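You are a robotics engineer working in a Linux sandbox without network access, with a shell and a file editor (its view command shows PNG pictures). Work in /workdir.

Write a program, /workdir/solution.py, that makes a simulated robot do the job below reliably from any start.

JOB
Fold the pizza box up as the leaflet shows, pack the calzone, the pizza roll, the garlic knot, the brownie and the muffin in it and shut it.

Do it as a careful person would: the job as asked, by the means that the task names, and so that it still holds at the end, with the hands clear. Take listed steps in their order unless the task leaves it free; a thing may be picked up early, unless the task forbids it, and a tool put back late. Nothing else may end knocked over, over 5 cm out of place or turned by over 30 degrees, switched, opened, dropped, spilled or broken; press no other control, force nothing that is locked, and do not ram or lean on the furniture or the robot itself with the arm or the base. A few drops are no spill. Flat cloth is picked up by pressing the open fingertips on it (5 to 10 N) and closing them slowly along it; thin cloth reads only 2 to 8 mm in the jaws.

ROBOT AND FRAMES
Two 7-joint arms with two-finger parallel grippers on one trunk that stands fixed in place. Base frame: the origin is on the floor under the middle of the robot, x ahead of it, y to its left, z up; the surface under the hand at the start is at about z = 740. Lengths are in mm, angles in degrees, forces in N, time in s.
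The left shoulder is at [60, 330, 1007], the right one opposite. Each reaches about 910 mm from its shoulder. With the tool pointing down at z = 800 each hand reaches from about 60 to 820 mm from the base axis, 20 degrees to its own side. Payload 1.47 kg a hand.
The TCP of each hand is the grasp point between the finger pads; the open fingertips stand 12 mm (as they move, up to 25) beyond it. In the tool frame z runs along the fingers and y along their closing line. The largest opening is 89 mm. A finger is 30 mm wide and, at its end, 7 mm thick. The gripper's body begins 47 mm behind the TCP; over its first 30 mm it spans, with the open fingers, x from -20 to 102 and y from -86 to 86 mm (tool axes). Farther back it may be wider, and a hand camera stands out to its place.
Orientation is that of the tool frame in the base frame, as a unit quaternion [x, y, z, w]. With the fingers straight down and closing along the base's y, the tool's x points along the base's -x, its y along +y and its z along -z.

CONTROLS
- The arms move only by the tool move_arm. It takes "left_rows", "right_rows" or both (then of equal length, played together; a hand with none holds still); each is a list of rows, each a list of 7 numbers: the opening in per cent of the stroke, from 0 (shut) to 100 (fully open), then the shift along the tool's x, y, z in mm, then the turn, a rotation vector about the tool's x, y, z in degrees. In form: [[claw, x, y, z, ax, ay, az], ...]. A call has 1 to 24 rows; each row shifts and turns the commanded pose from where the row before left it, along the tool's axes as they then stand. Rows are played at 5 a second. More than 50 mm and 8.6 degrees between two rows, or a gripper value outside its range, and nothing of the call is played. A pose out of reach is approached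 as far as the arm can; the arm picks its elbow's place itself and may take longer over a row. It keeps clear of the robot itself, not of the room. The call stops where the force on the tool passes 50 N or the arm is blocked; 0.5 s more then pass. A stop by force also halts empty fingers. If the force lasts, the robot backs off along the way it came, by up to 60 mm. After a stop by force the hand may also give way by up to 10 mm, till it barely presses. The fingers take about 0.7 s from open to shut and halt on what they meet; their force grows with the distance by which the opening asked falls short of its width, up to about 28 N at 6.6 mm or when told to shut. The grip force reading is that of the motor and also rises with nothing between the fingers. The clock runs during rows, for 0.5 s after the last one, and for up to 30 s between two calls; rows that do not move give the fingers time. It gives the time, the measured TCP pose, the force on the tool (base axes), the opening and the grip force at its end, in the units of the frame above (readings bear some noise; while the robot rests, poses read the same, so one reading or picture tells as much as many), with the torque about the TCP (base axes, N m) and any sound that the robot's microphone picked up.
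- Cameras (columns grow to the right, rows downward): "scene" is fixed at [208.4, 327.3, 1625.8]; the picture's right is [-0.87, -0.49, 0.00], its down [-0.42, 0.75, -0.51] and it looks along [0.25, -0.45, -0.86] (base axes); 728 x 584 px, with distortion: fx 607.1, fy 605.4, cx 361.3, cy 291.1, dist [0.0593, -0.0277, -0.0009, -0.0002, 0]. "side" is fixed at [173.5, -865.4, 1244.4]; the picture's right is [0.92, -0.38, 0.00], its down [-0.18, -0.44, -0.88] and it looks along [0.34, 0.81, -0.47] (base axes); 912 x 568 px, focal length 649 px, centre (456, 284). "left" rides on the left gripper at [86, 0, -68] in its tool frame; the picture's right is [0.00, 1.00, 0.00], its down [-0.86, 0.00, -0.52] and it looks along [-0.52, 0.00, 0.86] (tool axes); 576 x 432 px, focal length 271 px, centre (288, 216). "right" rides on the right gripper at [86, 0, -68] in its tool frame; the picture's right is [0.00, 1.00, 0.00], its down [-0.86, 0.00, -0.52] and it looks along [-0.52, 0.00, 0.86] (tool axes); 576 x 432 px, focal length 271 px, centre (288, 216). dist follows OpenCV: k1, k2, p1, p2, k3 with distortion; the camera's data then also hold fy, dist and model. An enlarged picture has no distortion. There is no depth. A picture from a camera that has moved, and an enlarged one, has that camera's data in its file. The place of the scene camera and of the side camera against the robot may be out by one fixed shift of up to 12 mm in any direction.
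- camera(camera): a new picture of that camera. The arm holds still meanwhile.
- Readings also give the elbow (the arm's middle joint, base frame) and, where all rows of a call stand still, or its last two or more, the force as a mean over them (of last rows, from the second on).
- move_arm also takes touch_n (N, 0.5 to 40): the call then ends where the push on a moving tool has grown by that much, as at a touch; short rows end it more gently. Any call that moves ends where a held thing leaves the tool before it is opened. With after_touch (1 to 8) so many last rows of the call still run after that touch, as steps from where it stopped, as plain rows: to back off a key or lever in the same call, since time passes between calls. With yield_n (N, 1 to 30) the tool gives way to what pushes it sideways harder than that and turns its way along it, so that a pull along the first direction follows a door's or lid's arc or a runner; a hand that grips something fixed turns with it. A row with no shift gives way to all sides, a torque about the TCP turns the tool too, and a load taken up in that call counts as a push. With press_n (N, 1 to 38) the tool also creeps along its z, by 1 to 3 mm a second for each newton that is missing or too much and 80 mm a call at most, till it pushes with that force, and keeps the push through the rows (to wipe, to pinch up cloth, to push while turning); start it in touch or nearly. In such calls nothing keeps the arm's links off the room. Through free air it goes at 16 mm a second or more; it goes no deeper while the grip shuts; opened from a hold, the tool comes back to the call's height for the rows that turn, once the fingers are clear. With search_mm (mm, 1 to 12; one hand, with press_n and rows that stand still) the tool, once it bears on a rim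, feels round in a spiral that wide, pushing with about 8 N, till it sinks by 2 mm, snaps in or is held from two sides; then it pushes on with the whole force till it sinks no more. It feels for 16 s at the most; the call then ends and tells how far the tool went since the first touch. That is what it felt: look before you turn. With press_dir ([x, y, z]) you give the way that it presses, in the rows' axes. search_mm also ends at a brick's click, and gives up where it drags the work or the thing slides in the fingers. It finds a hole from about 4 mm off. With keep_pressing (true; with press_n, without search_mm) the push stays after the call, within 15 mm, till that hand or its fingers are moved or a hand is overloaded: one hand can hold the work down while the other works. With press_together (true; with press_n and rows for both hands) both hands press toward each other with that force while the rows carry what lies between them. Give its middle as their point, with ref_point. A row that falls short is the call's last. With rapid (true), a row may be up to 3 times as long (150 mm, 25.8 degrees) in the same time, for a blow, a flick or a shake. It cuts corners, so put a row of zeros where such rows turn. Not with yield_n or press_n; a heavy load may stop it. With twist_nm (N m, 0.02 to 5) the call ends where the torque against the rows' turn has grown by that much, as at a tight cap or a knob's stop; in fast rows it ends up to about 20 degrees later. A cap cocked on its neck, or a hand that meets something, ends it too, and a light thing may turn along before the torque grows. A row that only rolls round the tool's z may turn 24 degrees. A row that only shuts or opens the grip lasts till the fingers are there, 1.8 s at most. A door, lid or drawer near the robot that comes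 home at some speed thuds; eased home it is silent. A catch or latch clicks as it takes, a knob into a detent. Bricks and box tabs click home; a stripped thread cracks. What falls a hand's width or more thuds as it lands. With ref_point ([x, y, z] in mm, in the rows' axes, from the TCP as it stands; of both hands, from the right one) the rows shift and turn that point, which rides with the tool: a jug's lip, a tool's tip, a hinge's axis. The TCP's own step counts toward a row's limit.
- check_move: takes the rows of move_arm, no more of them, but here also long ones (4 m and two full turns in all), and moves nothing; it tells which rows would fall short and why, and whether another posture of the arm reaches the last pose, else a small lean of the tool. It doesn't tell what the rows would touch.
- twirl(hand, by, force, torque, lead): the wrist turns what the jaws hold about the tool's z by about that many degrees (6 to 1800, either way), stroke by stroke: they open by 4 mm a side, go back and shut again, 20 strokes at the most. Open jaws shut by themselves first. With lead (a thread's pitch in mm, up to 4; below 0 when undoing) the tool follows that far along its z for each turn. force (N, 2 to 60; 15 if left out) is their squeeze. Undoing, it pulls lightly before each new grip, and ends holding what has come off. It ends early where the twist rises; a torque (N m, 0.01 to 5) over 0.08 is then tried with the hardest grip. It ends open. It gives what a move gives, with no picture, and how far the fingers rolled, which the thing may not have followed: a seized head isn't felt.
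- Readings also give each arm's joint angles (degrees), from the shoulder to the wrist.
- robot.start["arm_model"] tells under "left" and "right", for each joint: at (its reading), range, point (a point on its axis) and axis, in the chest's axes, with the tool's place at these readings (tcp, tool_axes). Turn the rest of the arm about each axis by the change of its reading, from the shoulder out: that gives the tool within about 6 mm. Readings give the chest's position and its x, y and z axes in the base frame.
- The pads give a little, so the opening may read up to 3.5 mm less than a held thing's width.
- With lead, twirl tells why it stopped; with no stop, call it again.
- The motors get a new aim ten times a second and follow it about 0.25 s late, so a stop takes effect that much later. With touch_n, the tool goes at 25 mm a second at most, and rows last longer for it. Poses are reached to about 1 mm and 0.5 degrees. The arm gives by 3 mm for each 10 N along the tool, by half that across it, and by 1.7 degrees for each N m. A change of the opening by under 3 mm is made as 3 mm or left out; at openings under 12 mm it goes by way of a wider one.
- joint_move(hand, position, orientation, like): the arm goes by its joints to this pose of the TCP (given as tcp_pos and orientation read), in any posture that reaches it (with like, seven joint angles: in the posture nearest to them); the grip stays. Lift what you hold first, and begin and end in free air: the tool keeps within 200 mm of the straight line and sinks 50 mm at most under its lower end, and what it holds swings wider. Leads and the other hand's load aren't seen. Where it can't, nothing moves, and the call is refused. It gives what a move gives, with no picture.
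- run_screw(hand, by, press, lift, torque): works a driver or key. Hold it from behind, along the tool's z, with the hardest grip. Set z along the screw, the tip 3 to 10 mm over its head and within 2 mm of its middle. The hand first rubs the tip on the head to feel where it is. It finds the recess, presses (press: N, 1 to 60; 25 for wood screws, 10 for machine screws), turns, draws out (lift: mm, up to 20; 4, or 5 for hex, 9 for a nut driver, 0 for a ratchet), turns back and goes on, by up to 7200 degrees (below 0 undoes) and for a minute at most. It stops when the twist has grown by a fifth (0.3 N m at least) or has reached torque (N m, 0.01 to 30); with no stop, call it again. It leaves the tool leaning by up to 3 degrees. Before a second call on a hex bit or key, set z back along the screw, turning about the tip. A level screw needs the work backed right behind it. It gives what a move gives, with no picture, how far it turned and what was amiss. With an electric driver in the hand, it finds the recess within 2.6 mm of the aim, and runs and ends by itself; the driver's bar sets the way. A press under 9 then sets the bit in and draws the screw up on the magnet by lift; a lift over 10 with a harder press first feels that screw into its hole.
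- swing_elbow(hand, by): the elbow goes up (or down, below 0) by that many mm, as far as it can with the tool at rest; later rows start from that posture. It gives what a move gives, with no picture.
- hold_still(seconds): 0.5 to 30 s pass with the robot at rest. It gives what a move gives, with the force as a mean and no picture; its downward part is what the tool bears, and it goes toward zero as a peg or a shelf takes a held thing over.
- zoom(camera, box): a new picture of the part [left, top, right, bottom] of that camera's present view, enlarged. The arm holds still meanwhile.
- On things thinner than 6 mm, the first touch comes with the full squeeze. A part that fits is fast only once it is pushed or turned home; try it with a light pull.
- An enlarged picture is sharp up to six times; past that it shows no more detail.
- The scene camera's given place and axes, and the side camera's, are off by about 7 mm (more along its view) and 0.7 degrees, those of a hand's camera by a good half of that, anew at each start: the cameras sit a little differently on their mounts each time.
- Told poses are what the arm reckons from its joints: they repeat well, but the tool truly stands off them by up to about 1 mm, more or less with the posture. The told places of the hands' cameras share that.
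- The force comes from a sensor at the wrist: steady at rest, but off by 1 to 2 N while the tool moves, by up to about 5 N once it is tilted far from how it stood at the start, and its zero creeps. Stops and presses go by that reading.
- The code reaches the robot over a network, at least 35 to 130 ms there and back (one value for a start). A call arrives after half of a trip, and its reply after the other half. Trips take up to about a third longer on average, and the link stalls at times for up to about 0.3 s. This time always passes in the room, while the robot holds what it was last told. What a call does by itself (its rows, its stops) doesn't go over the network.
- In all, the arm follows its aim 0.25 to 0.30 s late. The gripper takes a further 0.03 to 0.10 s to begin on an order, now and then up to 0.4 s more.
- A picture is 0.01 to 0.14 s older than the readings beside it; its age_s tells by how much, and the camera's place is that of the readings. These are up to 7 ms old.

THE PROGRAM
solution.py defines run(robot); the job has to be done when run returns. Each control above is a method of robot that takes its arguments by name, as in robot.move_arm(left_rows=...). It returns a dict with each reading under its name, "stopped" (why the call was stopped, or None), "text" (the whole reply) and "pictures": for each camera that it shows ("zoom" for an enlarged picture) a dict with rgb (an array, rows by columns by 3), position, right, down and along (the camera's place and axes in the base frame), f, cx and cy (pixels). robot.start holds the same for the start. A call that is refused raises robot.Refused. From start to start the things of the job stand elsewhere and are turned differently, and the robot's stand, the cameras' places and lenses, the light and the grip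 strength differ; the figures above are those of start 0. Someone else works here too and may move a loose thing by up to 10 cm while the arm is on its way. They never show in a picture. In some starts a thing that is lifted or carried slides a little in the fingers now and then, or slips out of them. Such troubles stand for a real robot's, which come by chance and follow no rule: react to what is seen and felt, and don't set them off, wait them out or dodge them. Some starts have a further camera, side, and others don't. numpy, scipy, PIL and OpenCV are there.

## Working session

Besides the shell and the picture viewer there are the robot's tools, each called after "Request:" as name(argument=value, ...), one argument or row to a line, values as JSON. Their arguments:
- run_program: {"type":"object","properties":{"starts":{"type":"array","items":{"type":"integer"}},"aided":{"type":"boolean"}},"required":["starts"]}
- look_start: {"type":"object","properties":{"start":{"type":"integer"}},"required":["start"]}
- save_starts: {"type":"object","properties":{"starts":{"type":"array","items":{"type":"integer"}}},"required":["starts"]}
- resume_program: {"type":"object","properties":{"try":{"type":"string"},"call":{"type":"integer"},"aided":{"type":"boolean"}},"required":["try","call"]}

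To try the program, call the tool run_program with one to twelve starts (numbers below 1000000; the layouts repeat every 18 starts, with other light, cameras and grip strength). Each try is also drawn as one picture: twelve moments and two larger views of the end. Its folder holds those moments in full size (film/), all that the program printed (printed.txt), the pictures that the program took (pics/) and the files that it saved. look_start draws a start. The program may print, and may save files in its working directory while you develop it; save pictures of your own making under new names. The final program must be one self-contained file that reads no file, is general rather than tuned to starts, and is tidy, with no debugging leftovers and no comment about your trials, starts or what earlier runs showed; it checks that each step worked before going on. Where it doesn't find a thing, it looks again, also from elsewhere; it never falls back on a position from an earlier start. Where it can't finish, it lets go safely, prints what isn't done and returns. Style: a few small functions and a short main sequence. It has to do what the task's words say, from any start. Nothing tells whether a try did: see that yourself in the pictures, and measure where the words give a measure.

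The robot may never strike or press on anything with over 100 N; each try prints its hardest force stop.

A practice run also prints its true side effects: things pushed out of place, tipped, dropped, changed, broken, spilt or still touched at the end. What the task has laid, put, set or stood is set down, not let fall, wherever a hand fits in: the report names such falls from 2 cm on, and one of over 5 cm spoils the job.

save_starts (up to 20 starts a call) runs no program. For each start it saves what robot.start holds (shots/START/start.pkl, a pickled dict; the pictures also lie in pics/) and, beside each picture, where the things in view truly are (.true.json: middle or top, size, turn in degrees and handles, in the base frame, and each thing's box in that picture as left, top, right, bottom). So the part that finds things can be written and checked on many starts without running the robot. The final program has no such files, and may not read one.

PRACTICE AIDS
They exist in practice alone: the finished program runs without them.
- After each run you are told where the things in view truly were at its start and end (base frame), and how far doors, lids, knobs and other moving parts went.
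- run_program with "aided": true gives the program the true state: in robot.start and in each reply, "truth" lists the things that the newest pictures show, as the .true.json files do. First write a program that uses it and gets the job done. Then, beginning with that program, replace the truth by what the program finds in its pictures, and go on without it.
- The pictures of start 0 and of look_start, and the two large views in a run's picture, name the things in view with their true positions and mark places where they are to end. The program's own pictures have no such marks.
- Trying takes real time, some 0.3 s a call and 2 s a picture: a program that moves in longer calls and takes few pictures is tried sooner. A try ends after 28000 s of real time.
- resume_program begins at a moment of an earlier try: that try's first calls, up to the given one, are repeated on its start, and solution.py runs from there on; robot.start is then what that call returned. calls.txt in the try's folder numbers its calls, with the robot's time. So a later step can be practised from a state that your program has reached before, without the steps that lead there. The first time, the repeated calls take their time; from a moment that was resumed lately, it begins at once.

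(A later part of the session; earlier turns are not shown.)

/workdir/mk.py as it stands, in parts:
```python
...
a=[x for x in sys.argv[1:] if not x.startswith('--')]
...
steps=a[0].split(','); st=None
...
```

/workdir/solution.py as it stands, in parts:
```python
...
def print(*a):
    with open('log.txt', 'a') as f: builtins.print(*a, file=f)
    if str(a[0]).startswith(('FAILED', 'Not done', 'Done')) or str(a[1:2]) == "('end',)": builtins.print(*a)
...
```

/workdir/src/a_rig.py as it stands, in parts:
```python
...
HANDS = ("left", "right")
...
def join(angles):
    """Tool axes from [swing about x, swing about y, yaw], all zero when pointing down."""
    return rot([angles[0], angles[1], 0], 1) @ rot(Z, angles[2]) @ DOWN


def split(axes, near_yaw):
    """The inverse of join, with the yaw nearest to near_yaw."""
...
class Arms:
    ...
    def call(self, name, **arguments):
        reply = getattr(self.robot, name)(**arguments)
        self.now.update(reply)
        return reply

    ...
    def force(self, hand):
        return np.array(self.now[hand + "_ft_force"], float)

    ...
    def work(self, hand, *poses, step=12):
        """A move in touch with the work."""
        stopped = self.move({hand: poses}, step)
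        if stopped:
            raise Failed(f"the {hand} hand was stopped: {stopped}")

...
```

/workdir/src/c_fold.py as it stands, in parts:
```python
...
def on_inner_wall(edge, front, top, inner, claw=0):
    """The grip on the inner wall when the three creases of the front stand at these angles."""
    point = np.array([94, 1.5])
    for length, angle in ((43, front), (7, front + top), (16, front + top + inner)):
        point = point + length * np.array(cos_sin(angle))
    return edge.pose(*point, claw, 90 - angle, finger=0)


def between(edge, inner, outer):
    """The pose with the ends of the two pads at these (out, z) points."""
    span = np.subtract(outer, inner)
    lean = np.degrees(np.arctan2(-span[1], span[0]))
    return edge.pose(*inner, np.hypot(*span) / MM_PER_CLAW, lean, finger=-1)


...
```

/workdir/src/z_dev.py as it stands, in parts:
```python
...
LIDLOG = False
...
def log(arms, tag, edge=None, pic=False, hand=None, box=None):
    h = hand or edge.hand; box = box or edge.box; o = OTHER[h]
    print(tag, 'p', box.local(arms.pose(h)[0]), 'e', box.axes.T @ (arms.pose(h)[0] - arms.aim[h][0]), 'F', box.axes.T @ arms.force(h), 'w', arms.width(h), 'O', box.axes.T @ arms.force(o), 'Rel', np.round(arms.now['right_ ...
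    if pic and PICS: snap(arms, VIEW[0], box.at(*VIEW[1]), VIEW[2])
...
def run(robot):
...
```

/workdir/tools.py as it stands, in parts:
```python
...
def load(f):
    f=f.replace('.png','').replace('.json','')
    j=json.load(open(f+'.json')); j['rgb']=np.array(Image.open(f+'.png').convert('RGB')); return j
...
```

```bash
cd /workdir; for s in 25 26 31; do echo "#### $s"; grep -A30 "== raise_front_wall" runs/049_start$s/log.txt; done; cat src/z_dev.py; cat mk.py
```

```text
#### 25
== raise_front_wall call 94 t 165.5
arc -0.9 p [  1.3 159.   24.3] e [ 1.3  9.1 -0.4] F [-1.8 11.9  4.4] w 54.7 O [-2.8 -0.9 21.7] Rel [ 146. -271. 1286.]
arc 10.4 p [  1.4 157.3  35.6] e [ 1.4  9.  -1.8] F [-0.5 10.9  0.6] w 54.4 O [-2.5 -2.9 21.5] Rel [ 146. -271. 1286.]
arc 23.0 p [  1.3 152.8  48.2] e [ 1.3  8.1 -1.6] F [-0.5 11.2  2.2] w 54.4 O [-2.2 -3.5 21.5] Rel [ 146. -271. 1286.]
arc 36.0 p [  1.3 146.4  61.2] e [ 1.3  6.7 -0.4] F [-0.1  9.9  2.9] w 54.1 O [-2.5 -3.8 22. ] Rel [ 146. -271. 1286.]
arc 46.3 p [  1.4 136.6  71.5] e [ 1.4  4.4 -0.7] F [-0.4  5.9  2.4] w 53.6 O [-2.5 -3.6 21.6] Rel [ 146. -271. 1286.]
pried p [ -0.  165.9  62.1] e [-0.   0.2  0. ] F [-0.5  0.1 -0.2] w 52.5 O [-2.5 -3.6 21.7] Rel [ 146. -271. 1286.]
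under p [  0.8 141.9  17. ] e [ 0.8  6.7 -1.8] F [-1.4 11.1  1.6] w 89.3 O [-2.4 -3.5 21.6] Rel [ 146. -271. 1286.]
up p [ 1.1 84.3 92.5] e [ 1.1  1.1 -0.2] F [-0.1  2.7  1.7] w 45.6 O [-2.4 -3.9 21.7] Rel [ 146. -271. 1286.]
grip p [  0.8 110.6  90.1] e [ 0.8  1.5 -0.3] F [-0.8  3.9  3. ] w 5.1 O [-2.1 -4.  21.3] Rel [ 146. -271. 1286.]
bent p [  1.  130.4  65.2] e [ 1.  -1.9  4.9] F [-2.5  1.   9.7] w 2.9 O [-1.7 -4.7 22. ] Rel [ 146. -271. 1286.]
    after ([432.0, -162.0, 741.0], 175.0, 0) iw=2 wt=54 fw=12 rbe=81 lbe=80 rfe=82 lfe=81 rs=78
== roll_front_wall call 112 t 202.9
before p [  0.6 204.5  53.3] e [ 0.6  0.3 -0.8] F [-0.3  0.3 -0.4] w 30.7 O [-2.1 -4.4 22.2] Rel [ 146. -271. 1286.]
FAILED roll_front_wall the left hand did not get hold of the front wall (20.3 mm)
    after ([432.0, -161.0, 741.0], 175.0, 0) wt=92 iw=68 fw=88 rfe=90 lfe=90 rbe=81 lbe=80 rs=90
#### 26
== raise_front_wall call 96 t 162.5
arc -0.8 p [  0.3 158.5  24.3] e [ 0.3  8.6 -0.3] F [-1.3 11.2  5.3] w 55.9 O [-2.6 -0.3 20.6] Rel [ 147. -274. 1286.]
arc 10.0 p [  0.9 156.6  35.1] e [ 0.9  8.7 -2.2] F [-0.1  9.7  1.1] w 55.5 O [-2.5 -2.  21.1] Rel [ 147. -274. 1286.]
arc 23.5 p [  0.9 152.6  48.6] e [ 0.9  8.9 -1. ] F [0.1 9.9 2. ] w 55.5 O [-2.6 -2.8 21.1] Rel [ 147. -274. 1286.]
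arc 35.9 p [  1.2 146.   61. ] e [ 1.2  8.1 -0.2] F [0.2 9.5 2.9] w 55.5 O [-1.9 -3.  18.5] Rel [ 147. -274. 1286.]
arc 47.5 p [ -0.  132.2  72.6] e [-0.   1.9  0.8] F [0.1 0.4 0.5] w 53.6 O [-1.5 -2.5 18.5] Rel [ 147. -274. 1286.]
pried p [ -0.2 167.6  62.6] e [-0.2  1.9  0.6] F [-0.4  0.2  0.1] w 53.6 O [-1.9 -2.7 19. ] Rel [ 147. -274. 1286.]
under p [  0.6 142.1  17.5] e [ 0.6  6.9 -1.2] F [-0.2  7.1  0.9] w 88.8 O [-1.9 -2.7 18.9] Rel [ 147. -274. 1286.]
up p [ 1.7 86.5 93.5] e [1.7 3.3 0.9] F [0.8 2.9 2.4] w 44.8 O [-1.5 -3.5 18. ] Rel [ 147. -274. 1286.]
grip p [  0.7 113.3  90.9] e [0.7 4.2 0.6] F [-2.6  5.3  4.6] w 5.2 O [-1.4 -3.2 18.3] Rel [ 147. -274. 1286.]
bent p [  0.3 131.7  64.3] e [ 0.3 -0.6  4.1] F [-1.9 -0.7  8.1] w 3.7 O [-1.3 -3.  18.2] Rel [ 147. -274. 1286.]
    after ([433.0, -162.0, 741.0], 177.0, 0) iw=2 wt=51 fw=12 rbe=84 lbe=81 rfe=81 lfe=80 rs=80
== roll_front_wall call 114 t 199.3
before p [ -0.5 206.2  54.3] e [-0.5  1.9  0.2] F [ 0.3 -0.2  0.4] w 30.7 O [-1.8 -3.2 18.4] Rel [ 147. -274. 1286.]
FAILED roll_front_wall the left hand did not get hold of the front wall (20.4 mm)
    after ([433.0, -161.0, 741.0], 177.0, 0) wt=93 iw=66 fw=88 rfe=90 lfe=90 rbe=84 lbe=81 rs=90
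#### 31
== raise_front_wall call 94 t 163.8
arc -1.0 p [  0.7 161.1  23.7] e [ 0.7 11.2 -0.5] F [-2.2 14.4  5.6] w 55.9 O [-2.  -2.3 20.9] Rel [ 145. -270. 1286.]
arc 10.6 p [  0.8 159.4  35.3] e [ 0.8  9.6 -1.6] F [-0.  10.9  0.7] w 55.2 O [-2.2 -4.3 21.2] Rel [ 145. -271. 1286.]
arc 23.9 p [  0.7 154.7  48.6] e [ 0.7  8.6 -0.7] F [ 0.3 11.9  2.5] w 55.2 O [-2.2 -4.8 21.4] Rel [ 145. -271. 1286.]
arc 35.8 p [  0.9 149.1  60.5] e [ 0.9  7.7 -0.7] F [ 0.7 10.5  3.1] w 55.2 O [-2.2 -4.8 21.4] Rel [ 145. -271. 1286.]
arc 47.2 p [  0.8 139.3  71.9] e [ 0.8  4.9 -0. ] F [-0.1  5.6  2.1] w 54.0 O [-2.2 -4.7 21.3] Rel [ 145. -271. 1286.]
pried p [ -0.6 166.9  61.2] e [-0.6  1.2 -0.4] F [0.1 0.4 0.2] w 53.2 O [-2.2 -4.7 21.5] Rel [ 145. -271. 1286.]
under p [  0.3 143.9  16.7] e [ 0.3  8.8 -1.6] F [-1.4 12.4  2.7] w 89.2 O [-2.  -4.7 21.1] Rel [ 145. -270. 1286.]
up p [ 1.8 86.5 92.6] e [1.8 3.3 0.4] F [1.7 3.4 1.3] w 44.9 O [-1.9 -5.1 21.2] Rel [ 145. -271. 1286.]
grip p [  0.5 112.2  90.3] e [0.5 3.1 0.4] F [-0.6  4.7  3.3] w 6.0 O [-1.9 -5.  21. ] Rel [ 145. -270. 1286.]
bent p [ -0.1 131.5  64.4] e [-0.1 -0.8  4.6] F [-1.9  1.9  8.9] w 3.1 O [-1.7 -4.8 21. ] Rel [ 145. -270. 1286.]
    after ([434.0, -156.0, 741.0], 175.0, 0) iw=2 wt=56 fw=12 rbe=83 lbe=83 rfe=82 lfe=82 rs=78
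== roll_front_wall call 112 t 200.7
before p [  0.  205.7  53.1] e [ 0.   1.5 -1. ] F [-0.   0.3 -0.2] w 30.8 O [-1.9 -4.1 20.8] Rel [ 145. -270. 1286.]
FAILED roll_front_wall the left hand did not get hold of the front wall (19.9 mm)
    after ([434.0, -155.0, 741.0], 175.0, 0) wt=96 iw=62 fw=88 rfe=90 lfe=90 rbe=83 lbe=83 rs=90


# DEV harness
import json
np.set_printoptions(precision=1, suppress=True, linewidth=200)
CAMS = {}
import builtins
def print(*a):
    with open('log.txt', 'a') as f: builtins.print(*a, file=f)
    if str(a[0]).startswith(('FAILED', 'Not done', 'Done')) or str(a[1:2]) == "('end',)": builtins.print(*a)
def truth(r, name):
    for t in r.get('truth', []):
        if t['name'] == name: return t
def snap(arms, cam, P, mm=300, tag=''):
    if cam in HANDS: r = arms.robot.zoom(camera=cam, box=[0, 0, 576, 432]); return tell(r, tag)
    if cam not in CAMS: CAMS[cam] = arms.robot.start['pictures'].get(cam) or arms.robot.camera(camera=cam)['pictures'][cam]
    p = CAMS[cam]; H, W = p['rgb'].shape[:2]; d = np.asarray(P, float) - p['position']; z = d @ np.array(p['along'])
    c = np.array([p['cx'] + p['f'] * (d @ np.array(p['right'])) / z, p['cy'] + p['f'] * (d @ np.array(p['down'])) / z])
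    w = min(mm * p['f'] / np.linalg.norm(d) / 2, W / 2); h = w * H / W
    c = np.clip(c, [w, h], [W - w, H - h])
    r = arms.robot.zoom(camera=cam, box=[int(c[0] - w), int(c[1] - h), int(c[0] + w), int(c[1] + h)])
    return tell(r, tag)
def tell(r, tag):
    b = truth(r, 'pizza box')
    sh = lambda n: ''.join(x[0] for x in n[10:].split()) if ' ' in n[10:] else n[10:]
    print('   ', tag, b and (b['centre'], b['yaw'], b['tilt']), ' '.join('%s=%.0f' % (sh(t['name']), t['now']) for t in r.get('truth', []) if 'now' in t and abs(t['now']) > 1.5))
    B = Box(b['centre'], b['yaw'] % 360 - 180) if b else Box(SPOT, SPOT_YAW)
    print('       ', ' '.join('%s%s' % (sh(t['name']), np.round(B.local(t['centre'])).astype(int)) for t in r.get('truth', []) if t['name'][10:] in ('lid', 'lid flap', 'back wall', 'left lid wing', 'right lid wing'))) if LIDLOG else 0
    return r
LIDLOG = False
VIEW = ['side', (0, 0, 20), 400]
def log(arms, tag, edge=None, pic=False, hand=None, box=None):
    h = hand or edge.hand; box = box or edge.box; o = OTHER[h]
    print(tag, 'p', box.local(arms.pose(h)[0]), 'e', box.axes.T @ (arms.pose(h)[0] - arms.aim[h][0]), 'F', box.axes.T @ arms.force(h), 'w', arms.width(h), 'O', box.axes.T @ arms.force(o), 'Rel', np.round(arms.now['right_elbow']))
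    if pic and PICS: snap(arms, VIEW[0], box.at(*VIEW[1]), VIEW[2])
def note(eye, tag, pose, share, mount=''):
    b = truth(eye.arms.now, 'pizza box')
    print('   ', tag, pose, 'share %.2f' % share, mount, b and ('err', pose - np.r_[b['centre'][:2], b['yaw'] % 360 - 180]))
def note_foods(eye, seen):
    out = []
    for f in FOODS:
        t = truth(eye.arms.now, f.name); s = seen.get(f.name)
        if s: out.append('%s %.2f %s%s' % (f.name[-4:], s.score, np.round(s.place - t['centre'][:2]) if t else ('at', s.place), ' %d' % ((s.yaw - t['yaw'] + 45) % 90 - 45) if t and f.shape is not ROUND else ''))
        elif t: out.append(f.name[-4:] + ' --')
    print('    foods', eye.arms.robot.n, ' | '.join(out))
    with open('foods.jsonl', 'a') as f: f.write(json.dumps({'n': eye.arms.robot.n, 'pos': list(eye.arms.now['pictures']['left']['position']), 'truth': [t for t in eye.arms.now.get('truth', []) if t['name'] in [x.name for x in FOODS] + ['pizza box']]}) + '\n')
class Count:
    def __init__(s, robot, n): s.r = robot; s.n = n; s.start = robot.start; s.Refused = robot.Refused
    def __getattr__(s, k):
        f = getattr(s.r, k)
        def g(**kw):
            s.n += 1; r = f(**kw)
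            if r.get('stopped') and 'touch_n' not in kw: print('STOPPED', r['stopped'])
            t = r.get('text', '')
            for w in ('click', 'thud', 'crack', 'tear'):
                if w in t: print('SOUND', [l for l in t.split('\n') if w in l]); break
            return r
        return g
def mark(arms, eye, name):
    st = {'n': arms.robot.n, 'aim': {h: [np.round(a[0], 3).tolist(), np.round(a[1], 6).tolist(), a[2]] for h, a in arms.aim.items()},
          'mount': list(map(float, eye.mount)), 'grey': list(map(float, eye.grey)), 'box': eye.box and [*map(float, eye.box.centre[:2]), float(eye.box.yaw)]}
    open('state_%s.json' % name, 'w').write(json.dumps(st))
    print('==', name, 'call', arms.robot.n, 't', arms.now['clock'])
def run(robot):
    arms = Arms(Count(robot, STATE['n'] if STATE else 0)); eye = Eye(arms)
    if STATE:
        arms.aim = {h: (np.array(a[0]), Rotation.from_matrix(a[1]).as_matrix(), a[2]) for h, a in STATE['aim'].items()}
        eye.mount, eye.grey, eye.box = np.array(STATE['mount']), np.array(STATE['grey']), STATE['box'] and Box(STATE['box'], STATE['box'][2])
    for name in STEPS:
        mark(arms, eye, name)
        try: globals()[name](arms, eye)
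        except Failed as e: print('FAILED', name, e); return
        except Exception:
            import traceback; print('FAILED', name, traceback.format_exc()[-700:]); return
        finally: tell(arms.robot.camera(camera='side' if 'side' in robot.start['pictures'] else 'scene'), 'after')
    mark(arms, eye, 'end')
#!/usr/bin/env python3
"""mk.py step1,step2 [run-number state-name] [--nopics]: builds a dev solution.py"""
import sys,glob,json
a=[x for x in sys.argv[1:] if not x.startswith('--')]
ALL='find_blank raise_far_wall draw_home raise_near_wall fold_ears raise_front_wall roll_front_wall raise_back_wall fold_far_wing fold_near_wing fold_flap pack tuck_flap guide_wings press_lid'.split()
steps=a[0].split(','); st=None
if '..' in a[0]:
    p,q=a[0].split('..'); steps=ALL[ALL.index(p) if p else 0:ALL.index(q)+1 if q else None]
if len(a)>1:
    d=glob.glob('runs/%03d_*%s'%(int(a[1].split(':')[0]),'start'+a[1].split(':')[1] if ':' in a[1] else ''))[0]; name=a[2] if len(a)>2 else steps[0]
    st=json.load(open(glob.glob(d+'/**/state_%s.json'%name,recursive=True)[0])); print('resume',d[5:],st['n'])
s=''.join(open(f).read() for f in sorted(glob.glob('src/[a-z]_*.py')) if 'main' not in f)
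open('solution.py','w').write(s+'STEPS=%r\nSTATE=%r\nPICS=%r\n'%(steps,st,'--nopics' not in sys.argv))
```

```bash
cd /workdir; ls src_045; grep -n "def raise_front_wall" -A75 src_045/c_fold.py | head -130; ls runs/033*; grep -n "" runs/033*/printed.txt | tail -60
```

```text
a_rig.py
c_fold.py
d_lid.py
e_food.py
f_shut.py
z_dev.py
212:def raise_front_wall(arms, box):
213-    VIEW[0] = 'left'  # DEV
214-    edge = Edge(box, "left", Y, 180)
215-    find_floor(arms, edge, 191)
216-    press_down(arms, "right", 17)
217-    pry_up(arms, edge, 94, 89, 14)
218-    arms.work("left", edge.pose(190, 0.5, 100, 6), edge.pose(178, 1, 100, 6))
219-    log(arms, 'under', edge, True)  # DEV
220-    way = [(176, 8, 95, 8), (171, 20, 85, 12), (157, 42, 70, 12), (135, 58, 60, 12), (100, 64, 50, 12)]
221-    arms.work("left", *[edge.pose(*p) for p in way], step=5)
222-    log(arms, 'up', edge, True)  # DEV
223-    arms.work("left", on_inner_wall(edge, 70, 17, 3, 30), on_inner_wall(edge, 70, 17, 3))
224-    log(arms, 'grip', edge, True)  # DEV
225-    arms.work("left", on_inner_wall(edge, 50, 35, 15), on_inner_wall(edge, 15, 55, 28))
226-    arms.call("hold_still", seconds=3)
227-    log(arms, 'bent', edge, True)  # DEV
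228-    arms.work("left", on_inner_wall(edge, 30, 35, 10), on_inner_wall(edge, 30, 35, 10, 35))
229-
230-
231-def roll_front_wall(arms, box):
232-    """Backs the front wall with one finger while the other rolls the inner wall down, then presses the tabs home."""
233-    VIEW[0] = 'left'  # DEV
234-    edge = Edge(box, "left", Y, 180)
235-    hover(arms, "left", between(edge, (160, 44), (190, 32)), 115)
236-    way = [((126, 53), (153, 32)), ((104, 58), (128, 28)), ((88, 66), (110, 31)), ((76, 69), (99, 32)),
237-           ((65, 59), (99, 31)), ((59, 45), (98.5, 29)), ((59, 31), (98, 24)), ((63, 19), (97.5, 17)),
238-           ((70, 13), (97, 13)), ((78, 12), (96.5, 12)), ((84, 13), (96, 13))]
239-    arms.work("left", *[between(edge, *p) for p in way], step=6)
240-    arms.work("left", arms.shifted("left", claw=0))
241-    log(arms, 'pinch', edge, True)  # DEV
242-    arms.work("left", arms.shifted("left", -9 * Z), step=3)
243-    log(arms, 'down', edge, True)  # DEV
244-    arms.work("left", edge.pose(91, 13, 0, finger=0), edge.pose(91, 13, 30, finger=0))
245-    hover(arms, "left", edge.pose(87, 52, 0, finger=0), 80)
246-    arms.work("left", edge.pose(87, 34, 0, finger=0), step=3)
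247-    log(arms, 'seat', edge, True)  # DEV
248-    rise(arms, "left", 80)
calls.txt
film
film.png
pics
printed.txt
solution.py
state_end.json
state_tuck_front.json
1:== tuck_front call 116 t 166.7
2:SHORT left [0.8 2.4 0.8] 0.34621183437367065 [32.5, 15.6, 1.3, 130.7, 41.5, 29.0, -6.9]
3:tuck p [ -0.6 154.   60.7] e [-0.6 -0.3 -0.9] F [0.3 2.1 2.2] w 33.6 O [-1.9 -3.2 21.1]
4:     ([430.0, -159.0, 741.0], 175.0, 0) iw=5 wt=56 fw=44 rbe=82 lbe=81 rfe=86 lfe=81 rs=81
5:tuck p [ -0.8 133.3  56.5] e [-0.8 -1.3 -1.4] F [-0.4  2.4  1.6] w 38.0 O [-2.1 -3.2 21.9]
6:     ([430.0, -159.0, 741.0], 175.0, 0) wt=56 iw=5 fw=66 rfe=86 rbe=82 lfe=82 lbe=81 rs=81
7:tuck p [ -1.  117.6  59.7] e [-1.  -1.5 -1.4] F [-0.5  2.6  0.8] w 41.2 O [-1.6 -2.7 21.1]
8:     ([430.0, -159.0, 741.0], 175.0, 0) wt=52 iw=4 fw=77 rfe=87 lfe=86 rbe=82 lbe=81 rs=80
9:tuck p [ -1.1 106.5  61.2] e [-1.1 -1.  -1.7] F [0.4 1.6 0.6] w 44.5 O [-2.  -2.8 21.6]
10:     ([430.0, -159.0, 741.0], 175.0, 0) wt=51 iw=4 fw=84 rfe=88 lfe=92 rbe=82 lbe=81 rs=80
11:tuck p [-1.5 94.7 63.2] e [-1.5 -2.2  0. ] F [-1.1  2.   3.5] w 44.5 O [-1.2 -2.4 20.6]
12:     ([430.0, -159.0, 741.0], 175.0, 0) wt=57 iw=8 fw=92 rfe=100 lfe=105 rbe=82 lbe=81 rs=82
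13:tuck p [-1.3 84.5 62.1] e [-1.3 -3.1  3.2] F [-1.9  1.2  7.7] w 42.4 O [-1.7 -2.6 21.2]
14:     ([430.0, -159.0, 741.0], 175.0, 0) wt=58 iw=32 fw=91 rfe=100 lfe=107 rbe=82 lbe=81 rs=83
15:STOPPED stopped in row 2 (left hand): the held thing left the tool; the commanded pose is now the measured one
16:tuck p [-0.1 81.3 51.6] e [-0.1 -1.4  0.7] F [-0.7 -0.1  4.3] w 39.1 O [-0.3 -0.   3.9]
17:     ([430.0, -159.0, 741.0], 175.0, 0) wt=66 iw=54 fw=88 rfe=92 lfe=92 rbe=82 lbe=81 rs=86
18:tuck p [ 0.2 80.1 43.2] e [ 0.2 -1.5  1.1] F [-0.1 -0.7  3.8] w 34.8 O [-0.5  0.3  4.7]
19:     ([430.0, -159.0, 741.0], 175.0, 0) wt=76 iw=60 fw=89 rfe=91 lfe=91 rbe=82 lbe=81 rs=88
20:tuck p [ 1.2 82.  38.9] e [ 1.2 -1.5  1.2] F [0.1 0.5 4.5] w 27.2 O [-0.1 -0.2  4.1]
21:     ([430.0, -159.0, 741.0], 175.0, 0) wt=82 iw=68 fw=89 lfe=91 rfe=91 rbe=82 lbe=81 rs=88
22:tuck p [ 1.  86.1 38.2] e [ 1.  -1.1  1.2] F [0.4 0.1 4.4] w 19.9 O [-0.2  0.1  4. ]
23:     ([430.0, -159.0, 741.0], 175.0, 0) wt=86 iw=76 fw=89 lfe=90 rfe=90 rbe=82 lbe=81 rs=89
24:tuck p [ 0.4 88.7 38.5] e [ 0.4 -1.3  0.4] F [ 0.8 -2.3  2.3] w 15.6 O [-0.3  0.6  4.1]
25:     ([430.0, -159.0, 741.0], 175.0, 0) wt=76 iw=93 fw=89 lfe=90 rfe=90 rbe=82 lbe=81 rs=88
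26:pinch p [ 0.7 91.1 38.7] e [0.7 1.1 0.6] F [-0.8  2.7  6.3] w 9.1 O [-0.3  0.2  4. ]
27:     ([430.0, -159.0, 741.0], 175.0, 0) wt=71 iw=109 fw=90 lfe=90 rfe=90 rbe=82 lbe=81 rs=88
28:down p [ 0.7 91.  38.7] e [0.7 1.  3.6] F [-2.7  4.2 10.1] w 9.1 O [0.1 0.1 3.8]
29:     ([430.0, -159.0, 741.0], 175.0, 0) wt=71 iw=109 fw=90 lfe=90 rfe=90 rbe=82 lbe=81 rs=88
30:down p [ 0.8 90.9 38.7] e [0.8 0.9 6.6] F [-4.9  6.1 15.6] w 9.1 O [0.2 0.1 3.6]
31:     ([430.0, -159.0, 741.0], 175.0, 0) wt=71 iw=109 fw=90 lfe=90 rfe=90 rbe=82 lbe=81 rs=88
32:down p [ 1.4 90.7 38. ] e [1.4 0.7 8.9] F [-6.   6.7 20. ] w 9.1 O [ 0.2 -0.3  3.6]
33:     ([431.0, -159.0, 741.0], 175.0, 0) wt=72 iw=108 fw=90 lfe=90 rfe=90 rbe=82 lbe=81 rs=88
34:open p [ 1.3 91.  37.9] e [1.3 1.  8.8] F [0.1 0.  0.5] w 35.5 O [-0.3 -0.2  4.3]
35:     ([431.0, -159.0, 741.0], 175.0, 0) wt=72 iw=106 fw=90 lfe=90 rfe=90 rbe=82 lbe=81 rs=88
36:== end call 152 t 191.8
```

```bash
cd /workdir; grep -l "roll_front_wall" runs/*/printed.txt runs/*/log.txt 2>/dev/null; for d in $(grep -l "== roll_front_wall" runs/0[34]*/printed.txt); do echo $d; grep -A14 "== roll_front_wall" $d; done; for s in 22 25 26 31; do python3 -c "
import json;print(json.load(open('runs/049_start$s/state_roll_front_wall.json'))['box'], json.load(open('runs/049_start$s/state_raise_front_wall.json'))['box'])"; done; grep -n "def tuck_front" -A32 runs/033*/solution.py
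```

```text
runs/049_start22/printed.txt
runs/049_start25/printed.txt
runs/049_start26/printed.txt
runs/049_start31/printed.txt
runs/047_start13/log.txt
runs/049_start22/log.txt
runs/049_start25/log.txt
runs/049_start26/log.txt
runs/049_start31/log.txt
[430.81832144389847, -159.8641974585754, -4.869130237225696] [431.1183214438985, -157.7641974585754, -4.869130237225696]
[430.034030402926, -162.63241954680336, -4.875874021162744] [429.63403040292593, -159.83241954680335, -4.875874021162744]
[428.928556256209, -161.75824465479315, -4.607256392277166] [429.12855625620904, -159.45824465479316, -4.607256392277166]
[429.2315234064047, -158.1483693336988, -5.891911900069975] [429.6315234064047, -155.94836933369885, -5.891911900069975]
404:def tuck_front(arms, box):
405-    VIEW[0] = 'left'  # DEV
406-    edge = Edge(box, "left", Y, 180)
407-    hover(arms, "left", between(edge, (160, 44), (190, 32)), 115)
408-    for inner, outer in [((126, 53), (153, 32)), ((104, 58), (128, 28)), ((88, 66), (110, 31)), ((76, 69), (99, 32)), ((65, 59), (99, 31)), ((59, 45), (98.5, 29)), ((59, 31), (98, 24)), ((63, 19), (97.5, 17)), ((70, 13), (97, 13)), ((78, 12), (96.5, 12)), ((84, 13), (96, 13))]:
409-        arms.work("left", between(edge, inner, outer))
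410-        log(arms, 'tuck', edge, True)
411-    arms.work("left", arms.shifted("left", claw=0))
412-    log(arms, 'pinch', edge, True)
413-    for _ in range(3):
414-        arms.work("left", arms.shifted("left", -3 * Z))
415-        log(arms, 'down', edge, True)
416-    arms.work("left", arms.shifted("left", claw=40))
417-    log(arms, 'open', edge, True)
418-
419-
420-# DEV harness
421-import json
422-np.set_printoptions(precision=1, suppress=True, linewidth=200)
423-CAMS = {}
424-def truth(r, name):
425-    for t in r.get('truth', []):
426-        if t['name'] == name: return t
427-def snap(arms, cam, P, mm=300, tag=''):
428-    if cam in HANDS: r = arms.robot.zoom(camera=cam, box=[96, 144, 480, 432]); return tell(r, tag)
429-    if cam not in CAMS: CAMS[cam] = arms.robot.start['pictures'].get(cam) or arms.robot.camera(camera=cam)['pictures'][cam]
430-    p = CAMS[cam]; H, W = p['rgb'].shape[:2]; d = np.asarray(P, float) - p['position']; z = d @ np.array(p['along'])
431-    c = np.array([p['cx'] + p['f'] * (d @ np.array(p['right'])) / z, p['cy'] + p['f'] * (d @ np.array(p['down'])) / z])
432-    w = min(mm * p['f'] / np.linalg.norm(d) / 2, W / 2); h = w * H / W
433-    c = np.clip(c, [w, h], [W - w, H - h])
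434-    r = arms.robot.zoom(camera=cam, box=[int(c[0] - w), int(c[1] - h), int(c[0] + w), int(c[1] + h)])
435-    return tell(r, tag)
436-def tell(r, tag):
```

```bash
cd /workdir; grep -A12 "== roll_front_wall" runs/047_start13/log.txt; grep -A12 "== raise_front_wall" runs/047_start13/log.txt; cat runs/034*/printed.txt | tail -30; cat runs/032*/printed.txt | tail -60; sed -n 455,470p runs/033*/solution.py; ls runs | tr '\n' ' '
```

```text
== roll_front_wall call 100 t 178.2
pinch p [ 2.3 66.2 63.8] e [  2.3 -23.8  25.7] F [ -0.7 -23.2  28.7] w 0.4 O [ 0.4  3.2 17.7] Rel [ 146. -274. 1286.]
STOPPED stopped in row 3 (left hand): the arm was blocked; the commanded pose is now the measured one
FAILED the left hand was stopped: stopped in row 3 (left hand): the arm was blocked; the commanded pose is now the measured one
== raise_front_wall call 81 t 138.3
arc0 r80.8 p [  0.7 158.6  23.9] e [ 0.7  8.4 -0.5] F [-1.3 11.   3.5] w 54.0 O [-2.4 -0.9 21.1] Rel [ 146. -275. 1287.]
arc8 r79.0 p [  1.3 156.   33.4] e [ 1.3  8.4 -3. ] F [ 0.2 10.2  0.4] w 54.0 O [-2.2 -3.5 21.8] Rel [ 146. -275. 1287.]
arc16 r76.5 p [  1.5 151.8  46.2] e [ 1.5  8.8 -1.3] F [-0.6 10.9  1.5] w 54.0 O [-2.1 -4.3 21.9] Rel [ 146. -275. 1287.]
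arc24 r74.3 p [  1.6 145.7  56.4] e [ 1.6  8.4 -0.7] F [-0.4 11.1  3.7] w 54.5 O [-1.9 -4.9 21.9] Rel [ 146. -275. 1287.]
arc32 r72.3 p [  1.5 135.3  65.4] e [1.5 4.6 0.2] F [0.8 5.6 2.7] w 53.2 O [-2.2 -4.9 22. ] Rel [ 146. -275. 1287.]
arc p [  0.1 121.3  72.4] e [ 0.1  1.  -0.3] F [ 0.3 -0.7 -0.7] w 51.9 O [-2.  -4.8 21.9] Rel [ 146. -275. 1287.]
pried p [  0.5 167.8  60.5] e [ 0.5  2.1 -1.3] F [ 0.6 -0.6 -0.4] w 51.9 O [-2.2 -4.8 22.1] Rel [ 146. -275. 1287.]
under p [  0.5 135.8  17.9] e [ 0.5  0.6 -0.6] F [ 0.4 -0.6 -0.3] w 88.8 O [-2.1 -4.1 21.8] Rel [ 146. -275. 1287.]
up p [ 0.1 85.  92.5] e [0.1 1.8 0.1] F [-1.   1.9  1.1] w 44.8 O [-2.  -4.1 21.6] Rel [ 146. -275. 1287.]
grip p [  0.1 111.6  90.2] e [0.1 2.6 0.1] F [-1.   3.6  2.3] w 4.8 O [-1.9 -4.1 21.4] Rel [ 146. -275. 1287.]
bent p [  0.5 129.9  64.6] e [ 0.5 -2.4  4.6] F [-2.2 -1.2  7.1] w 3.2 O [-1.5 -3.9 21.2] Rel [ 146. -275. 1287.]
    after ([430.0, -160.0, 741.0], 175.0, 0) iw=2 wt=49 fw=11 rbe=81 lbe=81 rfe=81 lfe=81 rs=81
== seat_front call 152 t 191.9
clock: 195.5 | left_tcp_pos: [440.0, -69.3, 811.9] | left_orientation: [0.999, -0.044, 0.002, 0.001] | left_ft_force: [-1.1, 1.2, 5.7] | left_ft_torque: [0.04, 0.09, -0.01] | left_gripper_width: 0.0 | left_gripper_force: 22.7 | left_joint angles: [59.0, 27.2, -13.8, 108.4, 8.8, 45.2, 35.5] | left_elbow: [163.0, 182
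down p [ 1.1 90.1 71.9] e [ 0.2 -0.4  2.8] F [-1.2  1.1  5.7] w 0.0 O [0.7 0.1 1.7]
     ([431.0, -159.0, 741.0], 175.0, 0) wt=76 iw=102 fw=90 lfe=90 rbe=82 rfe=90 lbe=81 rs=88

down p [ 1.1 89.9 71.5] e [ 0.2 -0.6  5.4] F [-2.1  1.5  8.9] w 0.0 O [ 0.6 -0.   1.7]
     ([431.0, -159.0, 741.0], 175.0, 0) wt=78 iw=100 fw=90 lfe=90 rbe=82 rfe=90 lbe=81 rs=88
SOUND ['heard: click, click']

down p [ 1.3 89.2 71. ] e [ 0.4 -1.4  7.9] F [-4.1  2.1 13.5] w 0.0 O [ 0.8 -0.1  1.8]
     ([431.0, -159.0, 741.0], 175.0, 0) wt=80 iw=98 fw=91 lfe=91 rbe=82 rfe=91 lbe=81 rs=89

down p [ 1.3 89.1 70.9] e [ 0.4 -1.5 10.8] F [-5.6  3.9 19. ] w 0.0 O [ 0.7 -0.   1.8]
     ([431.0, -159.0, 741.0], 175.0, 0) wt=80 iw=98 fw=91 lfe=91 rbe=82 rfe=91 lbe=81 rs=89
up p [  0.7  90.4 100.4] e [-0.2 -0.1  0.4] F [ 0.1 -0.3  0.7] w 0.0 O [-0.2  0.3  2.3]
     ([431.0, -159.0, 741.0], 175.0, 0) wt=81 iw=98 fw=89 rbe=82 lbe=81 lfe=90 rfe=90 rs=89
== end call 165 t 199.3
== tuck_front call 116 t 166.7
SHORT left [0.8 2.2 0.7] 0.34621183437367065 [32.5, 15.6, 1.3, 130.7, 41.5, 29.0, -6.9]
tuck p [ -0.8 153.9  60.7] e [-0.8 -0.4 -0.9] F [0.4 2.1 1.7] w 33.6 O [-1.9 -3.  21.5]
     ([430.0, -159.0, 741.0], 175.0, 0) iw=5 wt=54 fw=45 rbe=82 lbe=81 rfe=86 lfe=81 rs=81
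tuck p [ -0.9 134.1  56.4] e [-0.9 -0.5 -1.5] F [-0.1  2.4  1.1] w 38.0 O [-2.3 -3.1 22.1]
     ([430.0, -159.0, 741.0], 175.0, 0) wt=55 iw=4 fw=66 rbe=82 rfe=86 lfe=82 lbe=81 rs=81
tuck p [ -1.  117.5  59.8] e [-1.  -1.6 -1.3] F [-0.8  2.6  1.1] w 40.9 O [-2.2 -3.1 21.8]
     ([430.0, -159.0, 741.0], 175.0, 0) wt=52 iw=4 fw=77 rfe=87 lfe=86 rbe=82 lbe=81 rs=80
tuck p [ -0.9 106.9  60.2] e [-0.9 -0.2 -2.2] F [-1.1  3.9  1.6] w 42.8 O [-1.9 -2.9 21.6]
     ([430.0, -159.0, 741.0], 175.0, 0) wt=49 iw=3 fw=85 rfe=90 lfe=93 rbe=82 lbe=81 rs=80
tuck p [-0.9 97.1 62.5] e [-0.9 -1.6  0.6] F [-1.4  3.6  4.3] w 38.8 O [-1.7 -2.9 21.5]
     ([430.0, -159.0, 741.0], 175.0, 0) wt=55 iw=9 fw=92 rfe=101 lfe=105 rbe=82 lbe=81 rs=81
STOPPED stopped in row 3 (left hand): the held thing left the tool; the commanded pose is now the measured one
tuck p [ 0.1 90.3 61.4] e [ 0.1 -2.7  2.5] F [-1.1 -0.1  6.3] w 33.2 O [-0.4 -0.2  4.1]
     ([430.0, -159.0, 741.0], 175.0, 0) wt=68 iw=24 fw=91 rfe=99 lfe=102 rbe=82 lbe=81 rs=85
STOPPED stopped in row 2 (left hand): the held thing left the tool; the commanded pose is now the measured one
tuck p [ 0.8 85.  58.1] e [ 0.8 -2.2  2.4] F [ 0.2 -0.2  5.7] w 28.3 O [ 0.5 -0.8  1.7]
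     ([430.0, -160.0, 741.0], 175.0, 0) wt=91 iw=24 fw=90 lfe=93 rfe=93 rbe=82 lbe=81 rs=89
tuck p [ 0.7 82.7 55.3] e [ 0.7 -2.1  2.4] F [ 0.4 -0.1  6. ] w 23.9 O [-0.2 -0.1  1.9]
     ([430.0, -160.0, 741.0], 175.0, 0) wt=96 iw=37 fw=90 lfe=91 rfe=91 rbe=82 lbe=81 rs=90
tuck p [ 0.6 86.9 53.7] e [ 0.6 -3.1  4.6] F [-0.9  0.5  9.7] w 16.0 O [-0.2 -0.5  1.7]
     ([430.0, -160.0, 741.0], 175.0, 0) wt=97 iw=59 fw=89 lfe=90 rfe=90 rbe=82 lbe=81 rs=90
pinch p [ 0.6 87.2 53.7] e [ 0.6 -2.8  4.6] F [-0.7  0.7 10.6] w 15.6 O [-0.1 -0.6  1.4]
     ([430.0, -160.0, 741.0], 175.0, 0) wt=97 iw=60 fw=89 lfe=90 rfe=90 rbe=82 lbe=81 rs=90
down p [ 0.7 87.3 53.6] e [ 0.7 -2.7  8.5] F [-3.5  2.5 15.8] w 15.6 O [ 0.1 -0.7  1.6]
     ([430.0, -160.0, 741.0], 175.0, 0) wt=97 iw=60 fw=89 lfe=90 rfe=90 rbe=82 lbe=81 rs=90
down p [ 0.7 87.2 53.6] e [ 0.7 -2.8 12.5] F [-6.6  5.5 24.2] w 15.6 O [ 0.6 -0.6  1.3]
     ([430.0, -160.0, 741.0], 175.0, 0) wt=97 iw=60 fw=89 lfe=90 rfe=90 rbe=82 lbe=81 rs=90
down p [ 0.8 87.1 53.6] e [ 0.8 -2.9 16.5] F [-9.9  8.8 32.3] w 15.6 O [ 0.4 -0.4  1.1]
     ([430.0, -160.0, 741.0], 175.0, 0) wt=97 iw=60 fw=89 lfe=90 rfe=90 rbe=82 lbe=81 rs=90
down p [ 1.1 86.8 53.6] e [ 1.1 -3.2 20.5] F [-12.3  10.5  38.6] w 15.6 O [ 0.4 -0.2  0.8]
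     ([430.0, -161.0, 741.0], 175.0, 0) wt=97 iw=61 fw=89 lfe=90 rfe=90 rbe=82 lbe=81 rs=90
open p [ 0.8 86.  55.1] e [ 0.8 -4.  22. ] F [-0.  -0.6  3.4] w 35.5 O [-0.8 -0.3  2. ]
     ([430.0, -161.0, 741.0], 175.0, 0) wt=85 iw=45 fw=87 lfe=89 rfe=89 rbe=82 lbe=81 rs=88
== end call 151 t 192.6
            s.n += 1; r = f(**kw)
            if r.get('stopped') and 'touch_n' not in kw: print('STOPPED', r['stopped'])
            t = r.get('text', '')
            for w in ('click', 'thud', 'crack', 'tear'):
                if w in t: print('SOUND', [l for l in t.split('\n') if w in l]); break
            return r
        return g
def mark(arms, name):
    st = {'n': arms.robot.n, 'aim': {h: [np.round(a[0], 3).tolist(), np.round(a[1], 6).tolist(), a[2]] for h, a in arms.aim.items()}}
    open('state_%s.json' % name, 'w').write(json.dumps(st))
    print('==', name, 'call', arms.robot.n, 't', arms.now['clock'])
def ready(arms, box):
    arms.jump("left", [330, 100, 950], join([0, 0, 90])); arms.jump("right", [480, -220, 900], join([0, 0, -90]))
def run(robot):
    arms = Arms(Count(robot, STATE['n'] if STATE else 0))
    if STATE: arms.aim = {h: (np.array(a[0]), Rotation.from_matrix(a[1]).as_matrix(), a[2]) for h, a in STATE['aim'].items()}
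002_start0 003_start0 004_start0 005_start0 006_start0 007_start0 008_start0 009_start3 010_start12 011_start12 012_start12 013_start16 014_start16 015_start16 016_start16 017_start16 018_start16 019_start16 020_start16 021_start16 022_start16 023_start16 024_start16 025_start16 026_start16 027_start16 028_start16 029_start16 030_start16 031_start16 032_start16 033_start16 034_start16 035_start16 036_start16 037_start16 038_start16 039_start16 040_start16 041_start16 042_start16 043_start16 044_start16 045_start16 046_start13 046_start4 046_start8 046_start9 047_start13 047_start4 047_start8 048_start104 048_start22 048_start25 048_start26 048_start29 048_start39 049_start22 049_start25 049_start26 049_start31 
```

```bash
cd /workdir; python3 - <<'E'
import re
s=open('mk.py').read()
old=s[s.index("if len(a)>1:"):s.index("s=''.join")]
new='''if len(a)>1:
    st=[]; name=a[2] if len(a)>2 else steps[0]
    for one in a[1].split(','):
        for d in sorted(glob.glob('runs/%03d_*%s'%(int(one.split(':')[0]),'start'+one.split(':')[1] if ':' in one else ''))):
            f=glob.glob(d+'/**/state_%s.json'%name,recursive=True)
            if f: st.append(json.load(open(f[0]))); print('resume',d[5:],st[-1]['n'])
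'''
s=s.replace(old,new).replace("STATE=%r","STATES=%r")
open('mk.py','w').write(s)
s=open('src/z_dev.py').read()
s=s.replace("""def run(robot):
""","""def run(robot):
    STATE = STATES and min(STATES, key=lambda s: abs(s.get('t', 0) - robot.start['clock']) * ('t' in s) + sum(np.linalg.norm(np.subtract(s['aim'][h][0], robot.start[h + '_tcp_pos'])) for h in HANDS))
    if STATE: print('state', STATE['n'], STATE['box'])
""")
s=s.replace("st = {'n': arms.robot.n,","st = {'n': arms.robot.n, 't': arms.now['clock'],")
s=s.replace("""'O', box.axes.T @ arms.force(o), 'Rel', np.round(arms.now['right_elbow']))""","""'O', box.axes.T @ arms.force(o))""")
s=s.replace("""    print('       ', ' '.join('%s%s' % (sh""","""    LIDLOG and print('       ', ' '.join('%s%s' % (sh""").replace("""'right lid wing'))) if LIDLOG else 0""","""'right lid wing')))""")
open('src/z_dev.py','w').write(s)

s=open('src/c_fold.py').read()
s=s.replace("(16, front + top + inner)","(8, front + top + inner)")
old=s[s.index('    arms.work("left", on_inner_wall(edge, 50, 35, 15)'):s.index("def roll_front_wall")]
new='''    arms.work("left", on_inner_wall(edge, 40, 25, 10), on_inner_wall(edge, 15, 35, 10))
    log(arms, 'low', edge, True)  # DEV
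    arms.work("left", on_inner_wall(edge, 0, 45, 15), step=4)
    log(arms, 'table', edge, True)  # DEV
    def pressed(*angles, by=10):
        position, axes, claw = on_inner_wall(edge, *angles)
        return position - by * Z, axes, claw
    for by in (4, 8, 11):
        arms.work("left", pressed(0, 25, 35, by=by), step=3)
        log(arms, 'press', edge, True)  # DEV
    for inner in (60, 80, 95):
        arms.work("left", pressed(0, 20, inner, by=11), step=3)
        log(arms, 'turn', edge, True)  # DEV
    arms.call("hold_still", seconds=4)
    arms.work("left", on_inner_wall(edge, 10, 25, 55), on_inner_wall(edge, 10, 25, 55, 35))
    log(arms, 'free', edge, True)  # DEV


'''
s=s.replace(old,new)
s=s.replace('''    arms.work("left", *[between(edge, *p) for p in way], step=6)
''','''    for p in way:
        arms.work("left", between(edge, *p), step=6)
        log(arms, 'roll', edge, True)  # DEV
''')
open('src/c_fold.py','w').write(s)
E
./mk.py raise_front_wall 49:22; cat grip.py | head -40; cat zm.sh
```

```text
resume 049_start22 94
import numpy as np, itertools
def boxpts(x,y,z,d=6):
    ax=[np.linspace(a,b,max(2,int(abs(b-a)/d)+1)) for a,b in (x,y,z)]
    P=np.array(list(itertools.product(*ax))); m=np.zeros(len(P),bool)
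    for i,(a,b) in enumerate((x,y,z)): m|=np.isclose(P[:,i],a)|np.isclose(P[:,i],b)
    return P[m]
def parts(claw):
    w=claw*.887/2; t=np.interp(claw,[0,12,25,50,75,100],[24.4,25.1,25,23.5,19.5,12.2]); k=50+36*claw/100
    out={}
    for s,n in ((1,'+'),(-1,'-')):
        f=np.array([1,s,1])
        out['pad'+n]=boxpts((-15,15),(w,w+6),(t-40,t),3)*f
        out['back'+n]=boxpts((-8,8),(w+6,w+13),(t-40,t-9),3)*f
        out['link'+n]=np.concatenate([boxpts((-15,15),(y-14,y),(z,z+1)) for y,z in zip(np.linspace(w+16,k,7),np.linspace(t-38,t-57,7))]+[boxpts((-15,15),(30,k),(t-75,t-57))])*f
    out['body']=boxpts((-35,28),(-52,52),(-200,-47),10)
    out['box']=boxpts((-52,-30),(-20,20),(-140,-80),10)
    out['cam']=np.r_[boxpts((78,110),(-25,25),(-98,-60),10),boxpts((28,78),(-10,10),(-120,-95),10)]
    return out
def world(pose):
    return {n:P@pose[1].T+pose[0] for n,P in parts(pose[2]).items()}
def lowest(pose,box,where):
    r=[]
    for n,P in world(pose).items():
        Q=(P-box.centre)@box.axes; m=where(Q)
        if m.any(): r.append((round(Q[m,2].min()),n))
    return min(r) if r else None
def apart(a,b):
    from scipy.spatial import cKDTree
    A,B=world(a),world(b); r=[]
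    for m,Q in B.items():
        T=cKDTree(Q)
        for n,P in A.items(): r.append((round(T.query(P)[0].min()),n,m))
    return min(r)
#!/bin/bash
# montage of zooms of last run: zm.sh cols width [first last] [run]
d=${5:-$(ls -d runs/*|tail -1)}
fs=($(ls $d/pics/*zoom.png)); n=${#fs[@]}; a=${3:-0}; b=${4:-$n}
python3 mont.py v/a.png $1 $2 ${fs[@]:$a:$((b-a))}
```

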